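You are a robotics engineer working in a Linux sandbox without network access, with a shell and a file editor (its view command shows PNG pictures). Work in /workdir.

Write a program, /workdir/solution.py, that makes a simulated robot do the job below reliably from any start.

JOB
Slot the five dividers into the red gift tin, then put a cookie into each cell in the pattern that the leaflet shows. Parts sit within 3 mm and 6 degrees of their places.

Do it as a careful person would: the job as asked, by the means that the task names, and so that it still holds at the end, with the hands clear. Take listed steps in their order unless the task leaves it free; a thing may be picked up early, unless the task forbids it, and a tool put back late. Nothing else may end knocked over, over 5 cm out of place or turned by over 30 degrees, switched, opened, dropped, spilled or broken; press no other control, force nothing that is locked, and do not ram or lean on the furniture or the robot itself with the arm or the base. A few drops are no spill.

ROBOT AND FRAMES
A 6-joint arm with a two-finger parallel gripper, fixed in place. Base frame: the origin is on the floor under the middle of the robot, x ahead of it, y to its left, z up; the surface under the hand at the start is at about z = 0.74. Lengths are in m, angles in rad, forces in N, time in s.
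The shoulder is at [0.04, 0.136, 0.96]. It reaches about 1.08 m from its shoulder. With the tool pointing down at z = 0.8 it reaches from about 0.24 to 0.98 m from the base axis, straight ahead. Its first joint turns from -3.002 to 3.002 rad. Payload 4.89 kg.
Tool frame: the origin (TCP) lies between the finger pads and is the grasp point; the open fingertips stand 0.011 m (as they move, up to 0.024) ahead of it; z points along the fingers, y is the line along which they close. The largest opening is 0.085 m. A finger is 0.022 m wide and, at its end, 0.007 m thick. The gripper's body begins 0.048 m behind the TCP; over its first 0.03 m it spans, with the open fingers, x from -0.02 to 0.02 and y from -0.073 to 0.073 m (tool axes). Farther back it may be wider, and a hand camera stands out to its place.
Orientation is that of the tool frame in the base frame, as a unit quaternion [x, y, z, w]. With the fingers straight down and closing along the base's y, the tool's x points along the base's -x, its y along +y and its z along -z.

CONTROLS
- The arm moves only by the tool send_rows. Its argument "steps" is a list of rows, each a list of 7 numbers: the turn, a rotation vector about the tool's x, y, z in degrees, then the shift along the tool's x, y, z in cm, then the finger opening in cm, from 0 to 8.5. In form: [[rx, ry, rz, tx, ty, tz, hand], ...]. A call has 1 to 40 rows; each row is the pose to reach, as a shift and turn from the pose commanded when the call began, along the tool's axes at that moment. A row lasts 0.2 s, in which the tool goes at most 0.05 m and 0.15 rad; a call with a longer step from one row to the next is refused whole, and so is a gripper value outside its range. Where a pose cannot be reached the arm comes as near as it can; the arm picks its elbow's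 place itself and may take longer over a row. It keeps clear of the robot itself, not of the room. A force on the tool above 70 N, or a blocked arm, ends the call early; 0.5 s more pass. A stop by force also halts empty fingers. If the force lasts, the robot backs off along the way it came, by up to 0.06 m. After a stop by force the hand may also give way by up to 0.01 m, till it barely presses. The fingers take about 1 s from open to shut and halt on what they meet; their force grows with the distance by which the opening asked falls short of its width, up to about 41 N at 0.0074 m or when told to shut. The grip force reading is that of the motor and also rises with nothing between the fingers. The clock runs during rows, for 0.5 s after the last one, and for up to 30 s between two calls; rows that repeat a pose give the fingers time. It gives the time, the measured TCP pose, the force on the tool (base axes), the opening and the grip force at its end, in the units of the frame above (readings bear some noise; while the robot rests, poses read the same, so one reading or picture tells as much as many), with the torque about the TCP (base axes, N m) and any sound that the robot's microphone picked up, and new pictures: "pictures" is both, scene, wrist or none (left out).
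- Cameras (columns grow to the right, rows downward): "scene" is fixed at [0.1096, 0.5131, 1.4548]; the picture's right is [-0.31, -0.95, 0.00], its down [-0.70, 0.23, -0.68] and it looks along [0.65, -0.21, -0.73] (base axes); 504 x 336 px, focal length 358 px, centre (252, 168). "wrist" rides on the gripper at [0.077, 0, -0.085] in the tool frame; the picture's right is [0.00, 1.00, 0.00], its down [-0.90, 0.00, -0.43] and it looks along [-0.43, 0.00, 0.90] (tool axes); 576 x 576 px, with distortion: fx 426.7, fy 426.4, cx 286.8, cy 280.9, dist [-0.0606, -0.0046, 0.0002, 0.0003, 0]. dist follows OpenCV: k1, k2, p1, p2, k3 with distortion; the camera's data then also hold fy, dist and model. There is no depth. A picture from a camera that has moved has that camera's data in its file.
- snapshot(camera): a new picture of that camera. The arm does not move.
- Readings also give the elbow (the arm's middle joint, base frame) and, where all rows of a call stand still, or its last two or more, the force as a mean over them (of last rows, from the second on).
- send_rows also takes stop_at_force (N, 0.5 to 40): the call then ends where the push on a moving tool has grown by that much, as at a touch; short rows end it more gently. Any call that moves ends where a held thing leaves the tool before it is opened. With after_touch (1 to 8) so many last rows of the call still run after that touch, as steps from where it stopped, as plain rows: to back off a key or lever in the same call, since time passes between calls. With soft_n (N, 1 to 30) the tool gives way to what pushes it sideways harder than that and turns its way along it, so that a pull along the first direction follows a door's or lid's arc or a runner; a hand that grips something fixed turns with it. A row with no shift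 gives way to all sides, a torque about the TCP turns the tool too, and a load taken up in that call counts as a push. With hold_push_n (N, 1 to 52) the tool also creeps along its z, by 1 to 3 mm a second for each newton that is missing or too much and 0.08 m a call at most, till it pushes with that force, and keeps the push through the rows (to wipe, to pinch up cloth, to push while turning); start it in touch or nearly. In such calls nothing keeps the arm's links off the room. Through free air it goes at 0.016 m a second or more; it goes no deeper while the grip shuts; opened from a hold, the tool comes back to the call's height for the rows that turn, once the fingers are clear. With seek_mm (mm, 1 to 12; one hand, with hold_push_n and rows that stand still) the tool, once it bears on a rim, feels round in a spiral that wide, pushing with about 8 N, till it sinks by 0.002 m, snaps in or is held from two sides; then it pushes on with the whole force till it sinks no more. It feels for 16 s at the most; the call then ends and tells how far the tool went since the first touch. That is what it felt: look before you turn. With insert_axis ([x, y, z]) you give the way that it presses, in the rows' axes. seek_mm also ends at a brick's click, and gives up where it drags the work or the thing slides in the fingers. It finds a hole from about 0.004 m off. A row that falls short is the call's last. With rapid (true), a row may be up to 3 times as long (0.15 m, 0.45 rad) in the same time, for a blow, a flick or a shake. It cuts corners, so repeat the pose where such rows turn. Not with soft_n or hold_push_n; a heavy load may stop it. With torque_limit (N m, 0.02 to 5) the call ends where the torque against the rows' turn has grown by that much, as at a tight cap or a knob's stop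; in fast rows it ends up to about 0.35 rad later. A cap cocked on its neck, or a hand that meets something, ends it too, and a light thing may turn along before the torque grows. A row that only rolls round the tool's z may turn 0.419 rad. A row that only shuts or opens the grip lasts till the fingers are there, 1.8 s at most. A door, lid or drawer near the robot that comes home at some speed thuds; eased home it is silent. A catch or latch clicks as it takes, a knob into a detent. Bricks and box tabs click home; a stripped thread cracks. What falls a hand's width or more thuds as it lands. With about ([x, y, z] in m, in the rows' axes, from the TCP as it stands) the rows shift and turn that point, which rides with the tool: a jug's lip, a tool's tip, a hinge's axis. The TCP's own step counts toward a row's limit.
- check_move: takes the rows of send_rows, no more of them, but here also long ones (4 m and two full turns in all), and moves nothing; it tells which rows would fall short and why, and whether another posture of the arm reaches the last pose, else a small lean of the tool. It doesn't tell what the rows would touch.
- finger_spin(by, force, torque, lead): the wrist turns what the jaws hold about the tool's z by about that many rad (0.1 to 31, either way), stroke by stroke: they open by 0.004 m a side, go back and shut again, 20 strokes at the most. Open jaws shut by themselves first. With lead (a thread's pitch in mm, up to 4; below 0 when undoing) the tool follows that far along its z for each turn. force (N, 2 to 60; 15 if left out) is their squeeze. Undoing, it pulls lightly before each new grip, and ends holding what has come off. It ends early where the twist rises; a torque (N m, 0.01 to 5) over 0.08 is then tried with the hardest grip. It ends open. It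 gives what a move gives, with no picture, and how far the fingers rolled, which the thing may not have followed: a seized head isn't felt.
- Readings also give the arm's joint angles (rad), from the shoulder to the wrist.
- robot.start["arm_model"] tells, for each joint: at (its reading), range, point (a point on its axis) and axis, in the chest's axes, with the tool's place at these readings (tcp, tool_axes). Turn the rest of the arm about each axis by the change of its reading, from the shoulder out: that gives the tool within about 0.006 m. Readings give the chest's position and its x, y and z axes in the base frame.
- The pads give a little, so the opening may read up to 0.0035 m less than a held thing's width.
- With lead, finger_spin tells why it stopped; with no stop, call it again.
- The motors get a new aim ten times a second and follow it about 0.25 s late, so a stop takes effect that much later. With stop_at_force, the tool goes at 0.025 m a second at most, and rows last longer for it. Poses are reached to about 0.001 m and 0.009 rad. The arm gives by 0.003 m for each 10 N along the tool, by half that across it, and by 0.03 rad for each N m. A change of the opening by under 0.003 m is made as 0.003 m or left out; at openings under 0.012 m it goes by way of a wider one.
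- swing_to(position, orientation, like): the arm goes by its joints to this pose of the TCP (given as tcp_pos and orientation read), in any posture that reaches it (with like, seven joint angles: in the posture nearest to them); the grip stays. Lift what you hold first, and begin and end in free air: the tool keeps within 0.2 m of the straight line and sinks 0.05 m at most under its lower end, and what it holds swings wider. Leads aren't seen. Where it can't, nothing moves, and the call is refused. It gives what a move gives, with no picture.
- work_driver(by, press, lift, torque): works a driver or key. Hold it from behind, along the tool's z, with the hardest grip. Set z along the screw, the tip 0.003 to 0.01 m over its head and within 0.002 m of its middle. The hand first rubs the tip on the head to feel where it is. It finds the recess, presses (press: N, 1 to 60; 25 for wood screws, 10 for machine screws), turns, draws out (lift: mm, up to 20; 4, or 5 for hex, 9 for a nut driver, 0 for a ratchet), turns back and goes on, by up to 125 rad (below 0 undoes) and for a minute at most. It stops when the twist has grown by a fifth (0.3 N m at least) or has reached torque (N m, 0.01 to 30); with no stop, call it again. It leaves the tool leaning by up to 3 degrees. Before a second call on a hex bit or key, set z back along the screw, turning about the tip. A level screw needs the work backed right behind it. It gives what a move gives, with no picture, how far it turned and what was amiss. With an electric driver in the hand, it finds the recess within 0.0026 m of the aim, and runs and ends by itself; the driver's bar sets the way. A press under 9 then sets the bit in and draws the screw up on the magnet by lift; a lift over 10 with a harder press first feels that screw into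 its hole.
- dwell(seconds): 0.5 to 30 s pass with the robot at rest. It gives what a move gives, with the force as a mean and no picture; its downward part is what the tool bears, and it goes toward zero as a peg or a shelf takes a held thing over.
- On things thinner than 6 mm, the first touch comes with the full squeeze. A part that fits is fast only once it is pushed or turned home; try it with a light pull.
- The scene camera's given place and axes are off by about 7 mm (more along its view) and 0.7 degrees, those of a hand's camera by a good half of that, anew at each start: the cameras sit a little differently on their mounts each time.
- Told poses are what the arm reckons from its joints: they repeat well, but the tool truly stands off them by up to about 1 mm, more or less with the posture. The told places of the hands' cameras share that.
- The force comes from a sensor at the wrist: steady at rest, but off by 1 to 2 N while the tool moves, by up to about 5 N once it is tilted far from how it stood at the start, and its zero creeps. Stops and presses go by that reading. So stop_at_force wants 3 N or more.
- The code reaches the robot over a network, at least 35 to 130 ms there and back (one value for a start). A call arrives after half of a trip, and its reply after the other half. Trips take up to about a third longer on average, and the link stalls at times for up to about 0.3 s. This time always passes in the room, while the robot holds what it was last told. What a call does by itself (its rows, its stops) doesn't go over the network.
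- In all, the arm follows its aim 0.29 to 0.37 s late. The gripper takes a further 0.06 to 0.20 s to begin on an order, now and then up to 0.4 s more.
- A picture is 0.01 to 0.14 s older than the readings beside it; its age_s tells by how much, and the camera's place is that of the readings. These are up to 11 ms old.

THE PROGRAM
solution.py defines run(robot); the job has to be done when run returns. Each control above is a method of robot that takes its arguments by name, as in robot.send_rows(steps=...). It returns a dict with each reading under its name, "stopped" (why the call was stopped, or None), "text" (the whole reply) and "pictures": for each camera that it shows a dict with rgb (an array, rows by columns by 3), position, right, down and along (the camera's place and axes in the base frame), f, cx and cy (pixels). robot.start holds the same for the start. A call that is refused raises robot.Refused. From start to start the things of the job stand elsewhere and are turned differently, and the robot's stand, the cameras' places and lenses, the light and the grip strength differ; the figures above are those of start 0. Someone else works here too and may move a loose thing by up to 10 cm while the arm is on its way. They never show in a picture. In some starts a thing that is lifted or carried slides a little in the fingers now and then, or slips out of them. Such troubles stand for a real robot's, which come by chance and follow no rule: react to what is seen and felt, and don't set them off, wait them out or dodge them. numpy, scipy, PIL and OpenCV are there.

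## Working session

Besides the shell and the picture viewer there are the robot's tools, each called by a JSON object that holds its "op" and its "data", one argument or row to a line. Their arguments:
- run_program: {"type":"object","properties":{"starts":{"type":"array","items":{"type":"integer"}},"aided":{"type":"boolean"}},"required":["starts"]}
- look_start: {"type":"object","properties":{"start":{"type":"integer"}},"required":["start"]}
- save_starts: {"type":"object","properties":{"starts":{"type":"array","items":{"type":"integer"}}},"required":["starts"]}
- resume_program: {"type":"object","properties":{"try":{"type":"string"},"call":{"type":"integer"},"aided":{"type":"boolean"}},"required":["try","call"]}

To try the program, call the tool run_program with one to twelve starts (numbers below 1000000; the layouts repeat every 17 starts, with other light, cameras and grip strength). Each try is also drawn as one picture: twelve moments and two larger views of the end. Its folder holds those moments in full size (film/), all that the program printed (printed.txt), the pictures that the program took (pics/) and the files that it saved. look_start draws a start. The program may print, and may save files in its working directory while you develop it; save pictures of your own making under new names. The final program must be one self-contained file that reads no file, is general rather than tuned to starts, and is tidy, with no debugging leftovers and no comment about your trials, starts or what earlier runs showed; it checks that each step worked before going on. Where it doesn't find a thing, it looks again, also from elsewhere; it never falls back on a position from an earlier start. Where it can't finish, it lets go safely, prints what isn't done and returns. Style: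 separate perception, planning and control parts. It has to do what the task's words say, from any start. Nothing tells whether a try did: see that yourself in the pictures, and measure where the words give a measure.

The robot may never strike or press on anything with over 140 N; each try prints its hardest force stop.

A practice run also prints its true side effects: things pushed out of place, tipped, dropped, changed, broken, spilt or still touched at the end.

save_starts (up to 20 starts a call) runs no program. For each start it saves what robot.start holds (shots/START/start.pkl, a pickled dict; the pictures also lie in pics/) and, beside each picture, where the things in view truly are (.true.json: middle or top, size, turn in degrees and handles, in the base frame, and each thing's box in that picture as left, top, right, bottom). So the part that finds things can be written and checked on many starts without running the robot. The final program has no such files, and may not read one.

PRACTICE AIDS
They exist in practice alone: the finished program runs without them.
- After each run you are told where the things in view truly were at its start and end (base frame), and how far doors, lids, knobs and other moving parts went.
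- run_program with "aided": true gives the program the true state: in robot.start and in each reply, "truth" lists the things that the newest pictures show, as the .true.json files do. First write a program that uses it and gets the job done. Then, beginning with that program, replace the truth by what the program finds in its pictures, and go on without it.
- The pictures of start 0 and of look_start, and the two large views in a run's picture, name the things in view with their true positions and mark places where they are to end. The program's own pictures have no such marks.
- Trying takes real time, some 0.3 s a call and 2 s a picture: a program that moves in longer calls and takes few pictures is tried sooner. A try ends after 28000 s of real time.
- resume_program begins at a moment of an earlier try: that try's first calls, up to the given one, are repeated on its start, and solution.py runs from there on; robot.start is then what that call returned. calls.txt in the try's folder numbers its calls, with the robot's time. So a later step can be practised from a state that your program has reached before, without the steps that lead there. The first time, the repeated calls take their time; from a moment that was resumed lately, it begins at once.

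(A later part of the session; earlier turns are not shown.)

```bash
cd /workdir && wc -l src/*.py dev/rec.py && cat src/a_base.py src/b_see.py
```

```text
  139 src/a_base.py
  402 src/b_see.py
  214 src/c_plan.py
  384 src/d_act.py
   30 dev/rec.py
 1169 total
"""Slot five dividers into the gift tin, then fill its ten cells as the leaflet shows."""
from dataclasses import dataclass, replace
from itertools import product

import cv2
import numpy as np
from scipy.ndimage import gaussian_filter1d
from scipy.optimize import least_squares
from scipy.spatial.transform import Rotation

# ======================================================================================
# The parts, and geometry (metres, radians, newtons; base frame)
# ======================================================================================

UP = np.array([0.0, 0.0, 1.0])
TABLE_Z = 0.74
FLOOR_Z = TABLE_Z + 0.004        # inside of the tin and of the tray
RIM_Z = TABLE_Z + 0.0225         # axis of the gold bead on the tin's rim
RIM = (0.1117, 0.0458)           # half length and half width of that axis
BEAD = 0.0015                    # its radius
DIVIDER_HEIGHT, DIVIDER_THICKNESS, CHAMFER = 0.030, 0.003, 0.002
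LONG, SHORT = 0.218, 0.086       # lengths of the dividers
GRID_Z = FLOOR_Z + DIVIDER_HEIGHT            # top of a divider in the tin
RACK_Z = TABLE_Z + 0.006 + DIVIDER_HEIGHT    # top of a divider in the rack
RACK_PITCH = 0.034
CELL_PITCH, ROW_OFFSET = 0.044, 0.0224
COOKIE_RADIUS = 0.0145
PANEL_Z = TABLE_Z + 0.056        # middle of the leaflet's picture "from above"
LEAFLET_LEAN = np.radians(25)

# The middles of the cells in the tin's axes: the leaflet's upper row, then its lower row.
CELLS = [(column * CELL_PITCH, row * ROW_OFFSET) for row in (1, -1) for column in range(-2, 3)]


@dataclass(frozen=True)
class Divider:
    name: str
    length: float
    in_rack: float       # place along the rack
    in_tin: float        # place along the tin
    turn: float          # angle to the tin


DIVIDERS = [Divider("long divider", LONG, 2 * RACK_PITCH, 0.0, 0.0)] + [
    Divider(f"short divider {i + 1}", SHORT, (i - 2) * RACK_PITCH, (i - 1.5) * CELL_PITCH, np.pi / 2)
    for i in range(4)]


@dataclass(frozen=True)
class Kind:
    name: str
    height: float
    waist: float         # height at which its outline is seen
    real: tuple          # its tint against the grey tray or table
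    printed: tuple       # its tint against the leaflet's paper


KINDS = [Kind("snow cookie", 0.020, 0.0097, (0.40, 0.00, -0.03), (-0.20, 0.02, 0.05)),
         Kind("strawberry cookie", 0.016, 0.0095, (0.20, 0.34, -0.07), (-0.64, 0.36, 0.03)),
         Kind("chocolate cashew cookie", 0.019, 0.0077, (-0.50, 0.20, 0.11), (-0.77, 0.11, 0.20)),
         Kind("pandan cookie", 0.016, 0.0070, (0.00, -0.23, 0.60), (-0.74, -0.13, 0.42)),
         Kind("pineapple tart", 0.022, 0.0130, (0.15, 0.33, 0.85), (-0.55, 0.31, 0.48))]


def unit(angle):
    return np.array([np.cos(angle), np.sin(angle), 0.0])


def wrap(angle, period=2 * np.pi):
    return (angle + period / 2) % period - period / 2


def turn(rotation_vector):
    return Rotation.from_rotvec(rotation_vector).as_matrix()


def turn_of(matrix):
    return Rotation.from_matrix(matrix).as_rotvec()


def at_height(point, z):
    return np.array([point[0], point[1], z])


def apart(a, b):
    """The level distance between two points."""
    return np.hypot(*(a - b)[:2])


def ring(radii, count):
    """Level offsets on circles: a row for each direction, a column for each radius."""
    return np.array([np.outer(radii, unit(2 * np.pi * i / count)) for i in range(count)])


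@dataclass(frozen=True, eq=False)
class Place:
    """A point and a level direction, as the origin and the u axis of a thing."""
    p: np.ndarray
    angle: float

    def at(self, u, v=0.0):
        return (self.p + np.multiply.outer(u, unit(self.angle))
                + np.multiply.outer(v, unit(self.angle + np.pi / 2)))

    def local(self, points):
        return (points - self.p) @ unit(self.angle), (points - self.p) @ unit(self.angle + np.pi / 2)

    def moved(self, u, v, angle):
        return Place(self.at(u, v), self.angle + angle)

    def grid(self, half, step):
        """Points of a level square round the place: columns run along u, rows along v."""
        line = np.arange(-round(half / step), round(half / step) + 1) * step
        return self.at(line[None, :], line[:, None])


@dataclass(frozen=True, eq=False)
class Pose:
    """A tool pose: the tool's x points along the heading, then it leans about the closing line."""
    p: np.ndarray
    heading: float
    lean: float = 0.0

    @property
    def R(self):
        x, c, s = unit(self.heading), np.cos(self.lean), np.sin(self.lean)
        return np.column_stack([c * x + s * UP, unit(self.heading - np.pi / 2), s * x - c * UP])

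    def shifted(self, shift):
        return replace(self, p=self.p + shift)

    def raised(self, height):
        return self.shifted(height * UP)


class Setback(Exception):
    """A step did not work; it may be tried again."""


# ======================================================================================
# Perception: cameras
# ======================================================================================

FINGERTIP_ROW = 315      # in a wrist picture, the fingers show below this row
FINGERTIP_DEPTH = 0.125  # their distance from the camera


class Camera:
    """A lens at a place. For the hand's camera, gap is the free width between the fingers."""

    def __init__(self, lens, position, axes, gap=None):
        self.lens, self.position, self.axes, self.gap = lens, position, axes, gap

    @classmethod
    def told(cls, picture):
        axes = np.array([picture[name] for name in ("right", "down", "along")])
        return cls(picture, np.array(picture["position"]), axes)

    def pixels(self, points):
        lens = self.lens
        x, y, z = np.moveaxis((points - self.position) @ self.axes.T, -1, 0)
        x, y = x / np.maximum(z, 1e-3), y / np.maximum(z, 1e-3)
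        k1, k2, p1, p2, k3 = lens.get("dist", np.zeros(5))
        r2 = np.minimum(x * x + y * y, 2.0)
        radial = 1 + r2 * (k1 + r2 * (k2 + r2 * k3))
        x, y = (x * radial + 2 * p1 * x * y + p2 * (r2 + 2 * x * x),
                y * radial + 2 * p2 * x * y + p1 * (r2 + 2 * y * y))
        return np.stack([lens["cx"] + lens["f"] * x, lens["cy"] + lens.get("fy", lens["f"]) * y], -1)

    def shows(self, points, margin=0):
        """Which points lie in the picture, and not behind the fingers."""
        column, row = np.moveaxis(self.pixels(points), -1, 0)
        height, width = self.lens["rgb"].shape[:2]
        inside = (np.minimum(column, width - 1 - column) > margin) & (np.minimum(row, height - 1 - row) > margin)
        if self.gap is None:
            return inside
        middle = self.lens["cx"] - self.lens["f"] * self.side / FINGERTIP_DEPTH
        between = abs(column - middle) < self.lens["f"] * (self.gap / 2 - 0.003) / FINGERTIP_DEPTH
        return inside & ((row < FINGERTIP_ROW - margin) | between)

    def on_level(self, sights, z):
        """Where lines of sight, given in the camera's axes, meet the level z."""
        rays = sights @ self.axes
        return self.position + rays * (z - self.position[2]) / rays[..., 2:]

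    def slant(self, point):
        """How far the line of sight to a point runs on, level, for each metre that it falls."""
        return at_height(point - self.position, 0) / (self.position[2] - point[2])


class View:
    """A picture, with layers that bring out gold and red."""

    def __init__(self, camera):
        self.camera = camera
        self.rgb = camera.lens["rgb"].astype(np.float32)
        red, green, blue = cv2.split(cv2.GaussianBlur(self.rgb, (0, 0), 0.6))
        light = (red + green + blue) / 3 + 15
        self.gold = (green - blue) / light
        self.warm = np.minimum((red - blue) / light, 0.8)
        self.middle = camera.on_level(UP, TABLE_Z)

    def sample(self, layer, points):
        """The layer's values at rows and columns of points; NaN outside the picture."""
        where = np.clip(self.camera.pixels(points), -1e4, 1e4).astype(np.float32)
        return cv2.remap(layer, where, None, cv2.INTER_LINEAR, borderValue=(np.nan,) * 4)

    def gold_slope(self, points, ways, reach, step=0.0001):
        """The rise of gold per millimetre at shifts of each point along its way, and those shifts."""
        shifts = np.arange(-round(reach / step), round(reach / step) + 1) * step
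        profile = self.sample(self.gold, points[:, None] + shifts[:, None] * ways[..., None, :])
        return gaussian_filter1d(profile, 0.0003 / step, axis=1, order=1) * 0.001 / step, shifts


class HandCamera:
    """The camera on the gripper. How it truly sits on its mount is found from pictures of the tin."""

    def __init__(self, start):
        told = Camera.told(start["pictures"]["wrist"])
        tool = Rotation.from_quat(start["orientation"]).as_matrix()
        self.lens = told.lens
        self.mount = tool.T @ (told.position - start["tcp_pos"])
        self.mount_axes = told.axes @ tool
        self.error = np.zeros(6)

    def at(self, p, R, gap, lens=None):
        camera = Camera(lens or self.lens, p + R @ (self.mount + self.error[:3]),
                        turn(self.error[3:]) @ self.mount_axes @ R.T, gap)
        camera.side = self.error[1]
        return camera

    def of(self, reply, gap):
        picture = reply["pictures"]["wrist"]
        tool = Camera.told(picture).axes.T @ self.mount_axes
        return self.at(np.array(reply["tcp_pos"]), tool, gap, picture)

    def calibrate(self, replies, tin):
        """Fit the mount and the tin to pictures from several sides. None if they don't agree."""
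        views = [View(self.of(reply, reply["opening"])) for reply in replies]
        for reach, scale in ((0.012, 2.0), (0.005, 0.7), (0.002, 0.3)):
            seen = []
            for reply, view in zip(replies, views):
                view.camera = self.of(reply, reply["opening"])
                marks, sides, sought = rim_marks(view, tin, reach)
                seen.append(((marks - view.camera.position) @ view.camera.axes.T, sides, sought))

            def misses(x):
                self.error = x[:6]
                return [1000 * rim_misses(tin.moved(*x[6:]), self.of(reply, 0).on_level(sights, RIM_Z), sides)
                        for reply, (sights, sides, _) in zip(replies, seen)]

            x = least_squares(lambda x: np.concatenate([*misses(x), 60 * x[:6]]), np.r_[self.error, 0, 0, 0],
                              loss="soft_l1", f_scale=scale, x_scale=0.001).x
            left = misses(x)
            tin = tin.moved(*x[6:])
        if all(np.sum(abs(miss) < 0.8) > 0.6 * sought for miss, (*_, sought) in zip(left, seen)):
            return tin
        self.error = np.zeros(6)
        return None


# ======================================================================================
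# Perception: the tin, the rack and the dividers
# ======================================================================================

def match_shape(view, shape, z, period, around, half):
    """The place on the level z where a warm-coloured shape fits best; None if it fits nowhere."""
    step, size = max(0.002, half / 150), 0.15
    grid = Place(at_height(view.middle if around is None else around, z), 0.0).grid(half, step)
    plane, shown = view.sample(view.warm, grid), view.camera.shows(grid, 1)
    if not shown.any():
        return None
    plane = np.where(shown, plane, np.median(plane[shown]))
    best, place = 0.5, None
    for angle in np.arange(0, period, 10 * step):
        local = Place(np.zeros(3), -angle).grid(size, step)
        drawn = shape(local[..., 0], local[..., 1]).astype(np.float32)
        used = np.isfinite(drawn).astype(np.float32)
        drawn = np.nan_to_num(drawn - np.nanmean(drawn))
        mean, square = (cv2.filter2D(plane ** power, -1, used / used.sum()) for power in (1, 2))
        spread = np.sqrt((np.maximum(square - mean ** 2, 0) + 0.06 ** 2) * used.sum())
        score = cv2.filter2D(plane, -1, drawn / np.linalg.norm(drawn)) / spread
        if score.max() > best:
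            best, place = score.max(), Place(grid[np.unravel_index(score.argmax(), score.shape)], angle)
    return place


def find_tin(view, around=None, half=0.6):
    def shape(u, v):
        out = np.maximum(abs(u) - RIM[0], abs(v) - RIM[1])
        return np.where((out > -0.005) & (out < 0.012), out < 0.003, np.nan)

    return match_shape(view, shape, RIM_Z, np.pi, around, half)


def find_rack(view, around=None, half=0.6):
    """The middle of the full rack, with the long divider toward +u."""
    def shape(u, v):
        block = np.maximum(abs(u) - 2.3 * RACK_PITCH, abs(v) - 0.034)
        bar = np.maximum(abs(u - 2 * RACK_PITCH) - 0.004, abs(v) - LONG / 2)
        return np.where((block < 0.025) | (bar < 0.012), np.minimum(block, bar) < 0, np.nan)

    return match_shape(view, shape, RACK_Z - 0.015, 2 * np.pi, around, half)


def stripe_marks(view, points, outward, half_width, reach):
    """The middles of a gold stripe near the points, and for which of them it was sought and found."""
    outer, shifts = view.gold_slope(points + half_width * outward, outward, reach)
    inner, _ = view.gold_slope(points - half_width * outward, outward, reach)
    sought = np.isfinite(outer + inner).all(1) & view.camera.shows(points)
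    match = np.nan_to_num(np.minimum(inner.clip(0), -outer) - outer)
    return points + shifts[match.argmax(1), None] * outward, sought, sought & (match.max(1) > 0.12)


def rim_points(tin):
    """Points along the straight parts of the rim, and the side, 0 to 3, that each lies on."""
    points, sides = [], []
    for side in range(4):
        along = np.arange(0.01 - RIM[1 - side % 2], RIM[1 - side % 2] - 0.009, 0.002)
        points.append(tin.moved(0, 0, side * np.pi / 2).at(RIM[side % 2], along))
        sides += [side] * len(along)
    return np.vstack(points), np.array(sides)


def rim_marks(view, tin, reach):
    """Points on the rim's bead near where it is expected, their sides, and how many were sought."""
    points, sides = rim_points(tin)
    outward = ring([1.0], 4)[sides, 0] @ turn(-tin.angle * UP)
    sight = points - view.camera.position
    half_width = BEAD * np.hypot(1, (sight * outward).sum(1) / sight[:, 2])
    marks, sought, found = stripe_marks(view, points, outward, half_width[:, None], reach)
    return marks[found], sides[found], sought.sum()


def rim_misses(tin, marks, sides):
    u, v = tin.local(marks)
    return np.choose(sides, [u - RIM[0], v - RIM[1], -u - RIM[0], -v - RIM[1]])


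def fixes_tin(sides, least=1.0):
    """Whether marks on these sides tell the tin's place both along and across it."""
    return np.sum(sides % 2 == 0) >= 12 * least and np.sum(sides % 2 == 1) >= 30 * least


def fit_tin(view, guess):
    """The tin near the guess, and whether the picture fixes it fully; None if the rim isn't there."""
    tin = guess
    for reach, scale in ((0.006, 1.0), (0.002, 0.3)):
        marks, sides, sought = rim_marks(view, tin, reach)
        x = least_squares(lambda x: np.r_[1000 * rim_misses(guess.moved(*x), marks, sides), x * (150, 150, 30)],
                          np.zeros(3), loss="soft_l1", f_scale=scale, x_scale=0.001).x
        tin = guess.moved(*x)
    good = abs(rim_misses(tin, marks, sides)) < 0.0008
    if good.sum() < 0.5 * sought:
        return None, False
    return tin, fixes_tin(sides[good])


def fit_top_edge(view, guess, length):
    """The line of an upright divider's top edge near the guess; None if it isn't there."""
    edge = guess
    for reach, scale in ((0.009, 1.0), (0.002, 0.3)):
        points = edge.at(np.arange(0.006 - length / 2, length / 2 - 0.005, 0.001))
        marks, sought, found = stripe_marks(view, points, unit(edge.angle + np.pi / 2), DIVIDER_THICKNESS / 2, reach)
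        if found.sum() < 15:
            return None
        u, v = edge.local(marks[found])
        fit = least_squares(lambda x: 1000 * (v - x[0] - x[1] * u), [np.median(v), 0.0],
                            loss="cauchy", f_scale=scale, x_scale=(0.001, 0.02))
        edge = edge.moved(0, *fit.x)
    return edge if np.sum(abs(fit.fun) < 0.7) > 0.4 * sought.sum() else None


def divider_ends(camera, edge, length):
    """The two points, level with the top edge, behind which the divider's outline ends."""
    corners = [edge.at(sign * u) - depth * UP for sign in (-1, 1) for u, depth in (
        (length / 2 - CHAMFER, 0), (length / 2, CHAMFER), (length / 2, DIVIDER_HEIGHT - CHAMFER))]
    u, _ = edge.local(camera.on_level((np.array(corners) - camera.position) @ camera.axes.T, edge.p[2]))
    return edge.at(np.array([u.min(), u.max()]))


def fit_divider(view, guess, length):
    """The middle of the top edge of a divider that stands free, and its direction; or None."""
    edge = fit_top_edge(view, guess, length)
    if edge is None:
        return None
    ends = divider_ends(view.camera, edge, length)
    slope, shifts = view.gold_slope(ends, unit(edge.angle), 0.012)
    fall = np.nan_to_num(slope * [[1], [-1]]).clip(0)
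    both = gaussian_filter1d(fall, 8, axis=1).prod(0)
    near = abs(shifts - shifts[both.argmax()]) < 0.002
    if both.max() == 0 or (fall * near).max(1).min() < 0.08:
        return None
    return edge.moved(shifts[(fall * near).argmax(1)].mean(), 0, 0)


# ======================================================================================
# Perception: the cookies and the leaflet
# ======================================================================================

@dataclass(frozen=True, eq=False)
class Cookie:
    kind: Kind
    p: np.ndarray


def tint(rgb, ground):
    """A colour against its ground: brightness, redness and yellowness, as logarithms."""
    red, green, blue = np.moveaxis(np.log((rgb + 10) / (ground + 10)), -1, 0)
    return np.stack([(red + green) / 2, red - green, green - blue], -1)


def nearest_kind(colour, known, spread):
    """The kind whose known tint is nearest to the colour, None if none is near; and how far off it is."""
    misses = [np.linalg.norm((colour - getattr(kind, known)) / spread) for kind in KINDS]
    return KINDS[np.argmin(misses)] if min(misses) < 2 else None, min(misses)


def outline(camera, centre, height, radii, count):
    """Level rings round a cookie, stretched as its outline is by a slanting view."""
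    slant = camera.slant(centre)
    stretch = np.eye(3) + 0.5 * (height / 2 / COOKIE_RADIUS) ** 2 * np.outer(slant, slant)
    return centre + ring(radii, count) @ stretch


def round_spots(view, around, half, least):
    """Places where edges run round a circle of a cookie's size, the best first."""
    step = 0.001 if half < 0.3 else 0.002
    grid = Place(at_height(around, FLOOR_Z + 0.009), 0.0).grid(half, step)
    plane = cv2.GaussianBlur(np.log(view.sample(view.rgb, grid) + 10), (0, 0), 0.001 / step)
    dv, du = (np.nan_to_num(slope) for slope in np.gradient(plane, axis=(0, 1)))
    score = np.zeros(grid.shape[:2], np.float32)
    for x, y, _ in ring([1.0], 24)[:, 0].astype(np.float32):
        edge = np.linalg.norm(x * du + y * dv, axis=2) - 1.5 * np.linalg.norm(x * dv - y * du, axis=2)
        edge = cv2.dilate(np.clip(edge / 0.04, 0, 1), np.ones((3, 3), np.uint8))
        shift = np.c_[np.eye(2), -np.array([x, y]) * COOKIE_RADIUS / step]
        score += cv2.warpAffine(edge, shift, edge.shape[::-1]) / 24
    score = cv2.GaussianBlur(score, (0, 0), 1) * view.camera.shows(grid)
    while score.max() > least:
        row, column = np.unravel_index(score.argmax(), score.shape)
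        yield grid[row, column]
        cv2.circle(score, (int(column), int(row)), int(0.025 / step), 0, -1)


def fit_cookie(view, spot, kind):
    """The cookie whose outline is centred near the line of sight through the spot; or None."""
    centre = spot + (spot[2] - FLOOR_Z - kind.waist) * (view.camera.slant(spot) - UP)
    radii, rays = np.arange(0.010, 0.019, 0.0002), ring([1.0], 48)[:, 0, :2]
    for width in (0.003, 0.002):
        profile = np.log(view.sample(view.rgb, outline(view.camera, centre, kind.height, radii, 48)) + 10)
        edge = np.nan_to_num(np.linalg.norm(gaussian_filter1d(profile, 2, axis=1, order=1), axis=2))
        found = radii[(edge * np.exp(-0.5 * ((radii - COOKIE_RADIUS) / width) ** 2)).argmax(1)]
        fit = least_squares(lambda x: 1000 * (found - COOKIE_RADIUS) - rays @ x[:2] - x[2], np.zeros(3),
                            loss="cauchy", f_scale=0.7)
        centre = centre + at_height(fit.x / 1000, 0)
    return Cookie(kind, at_height(centre, FLOOR_Z)) if np.mean(abs(fit.fun) < 1.5) > 0.7 else None


def find_cookies(view, around=None, half=0.6, least=0.88, uneven=0.45):
    """The cookies that lie in the open, on the tray or the table."""
    cookies = []
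    for spot in round_spots(view, view.middle if around is None else around, half, least):
        body, ground = (view.sample(view.rgb, outline(view.camera, spot, 0.02, radii, 24)).reshape(-1, 3)
                        for radii in ([0.008, 0.010, 0.012], [0.019, 0.021]))
        if np.isnan(ground).any():
            continue
        grey = np.median(ground, 0)
        colourful = np.linalg.norm(tint(ground, grey.mean())[:, 1:] - (0.0, 0.05), axis=1)
        if np.percentile(colourful, 70) > 0.3 or np.percentile(abs(tint(ground, grey)[:, 0]), 70) > uneven:
            continue
        kind, _ = nearest_kind(tint(np.median(body, 0), grey), "real", (0.35, 0.12, 0.22))
        cookie = kind and fit_cookie(view, spot, kind)
        if cookie:
            cookies.append(cookie)
    return cookies


def find_tray(view):
    """The middle of the group of cookies; None if there is no such group."""
    cookies = find_cookies(view, least=0.95, uneven=0.15)
    groups = [[other for other in cookies if apart(other.p, cookie.p) < 0.15] for cookie in cookies]
    group = max(groups, key=lambda group: (len({cookie.kind for cookie in group}), len(group)), default=[])
    return np.mean([cookie.p for cookie in group], 0) if len({cookie.kind for cookie in group}) > 2 else None


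def cookie_in_cell(view, middle, kind):
    """The cookie in the cell with this middle; None if the cell looks empty."""
    for spot in round_spots(view, middle, 0.026, 0.6):
        if apart(spot, middle) < 0.011:
            return fit_cookie(view, spot, kind)
    return None


@dataclass(frozen=True, eq=False)
class Leaflet:
    pattern: tuple       # the kind of cookie for each of CELLS
    place: Place         # of its picture "from above": u runs to the reader's right, v away from the reader


def dark_panels(view):
    """The corners of dark four-sided patches on a bright ground, clockwise from the start of a long side."""
    blue = cv2.GaussianBlur(view.rgb[..., 2], (0, 0), 0.6)
    for width, level in product((31, 91), (0.85, 0.75, 0.65, 0.55)):
        paper = cv2.morphologyEx(blue, cv2.MORPH_CLOSE, np.ones((width, width), np.uint8))
        for patch in cv2.findContours(np.uint8(blue < level * paper), cv2.RETR_LIST, cv2.CHAIN_APPROX_SIMPLE)[0]:
            hull = cv2.convexHull(patch)
            if cv2.contourArea(patch) < max(250, 0.8 * cv2.contourArea(hull)):
                continue
            corners = np.float32(cv2.approxPolyDP(hull, 0.04 * cv2.arcLength(hull, True), True)[:, 0])
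            if len(corners) == 4:
                corners = corners if cv2.contourArea(corners, True) > 0 else corners[::-1]
                sides = np.linalg.norm(np.roll(corners, -1, 0) - corners, axis=1)
                yield np.roll(corners, int(sides[1::2].sum() > sides[::2].sum()), 0)


def read_panel(view, corners):
    """The kinds of cookie in a picture of the tin from above, and how badly their colours fit."""
    drawing = cv2.getPerspectiveTransform(np.float32([[-1, 1], [1, 1], [1, -1], [-1, -1]] * np.array(RIM)), corners)

    def colours(points):
        return cv2.remap(view.rgb, cv2.perspectiveTransform(np.float32(points), drawing), None, cv2.INTER_LINEAR)

    paper = np.median(colours([list(product(np.linspace(-0.11, 0.11, 11), (-0.06, 0.06)))])[0], 0)
    cells = colours(np.array(CELLS)[:, None] + ring([0.006, 0.009, 0.012], 12).reshape(-1, 3)[:, :2]).mean(1)
    pattern, misses = zip(*(nearest_kind(colour, "printed", (0.2, 0.09, 0.13)) for colour in tint(cells, paper)))
    return pattern, sum(misses) if all(pattern.count(kind) == 2 for kind in KINDS) else np.inf


def find_leaflet(view):
    """The pattern that the leaflet shows, and where it stands; None if it can't be read."""
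    readings = [(*read_panel(view, corners), corners) for corners in dark_panels(view)]
    pattern, miss, corners = min(readings, key=lambda reading: reading[1], default=(None, np.inf, None))
    if miss > len(CELLS):
        return None
    lens = view.camera.lens
    a, b, c, d = view.camera.on_level(np.c_[(corners - (lens["cx"], lens["cy"])) / lens["f"], np.ones(4)], PANEL_Z)
    middle, right = (a + b + c + d) / 4, b + c - a - d
    right *= np.sign(np.cross(right, middle)[2])
    return Leaflet(pattern, Place(middle, np.arctan2(right[1], right[0])))
```

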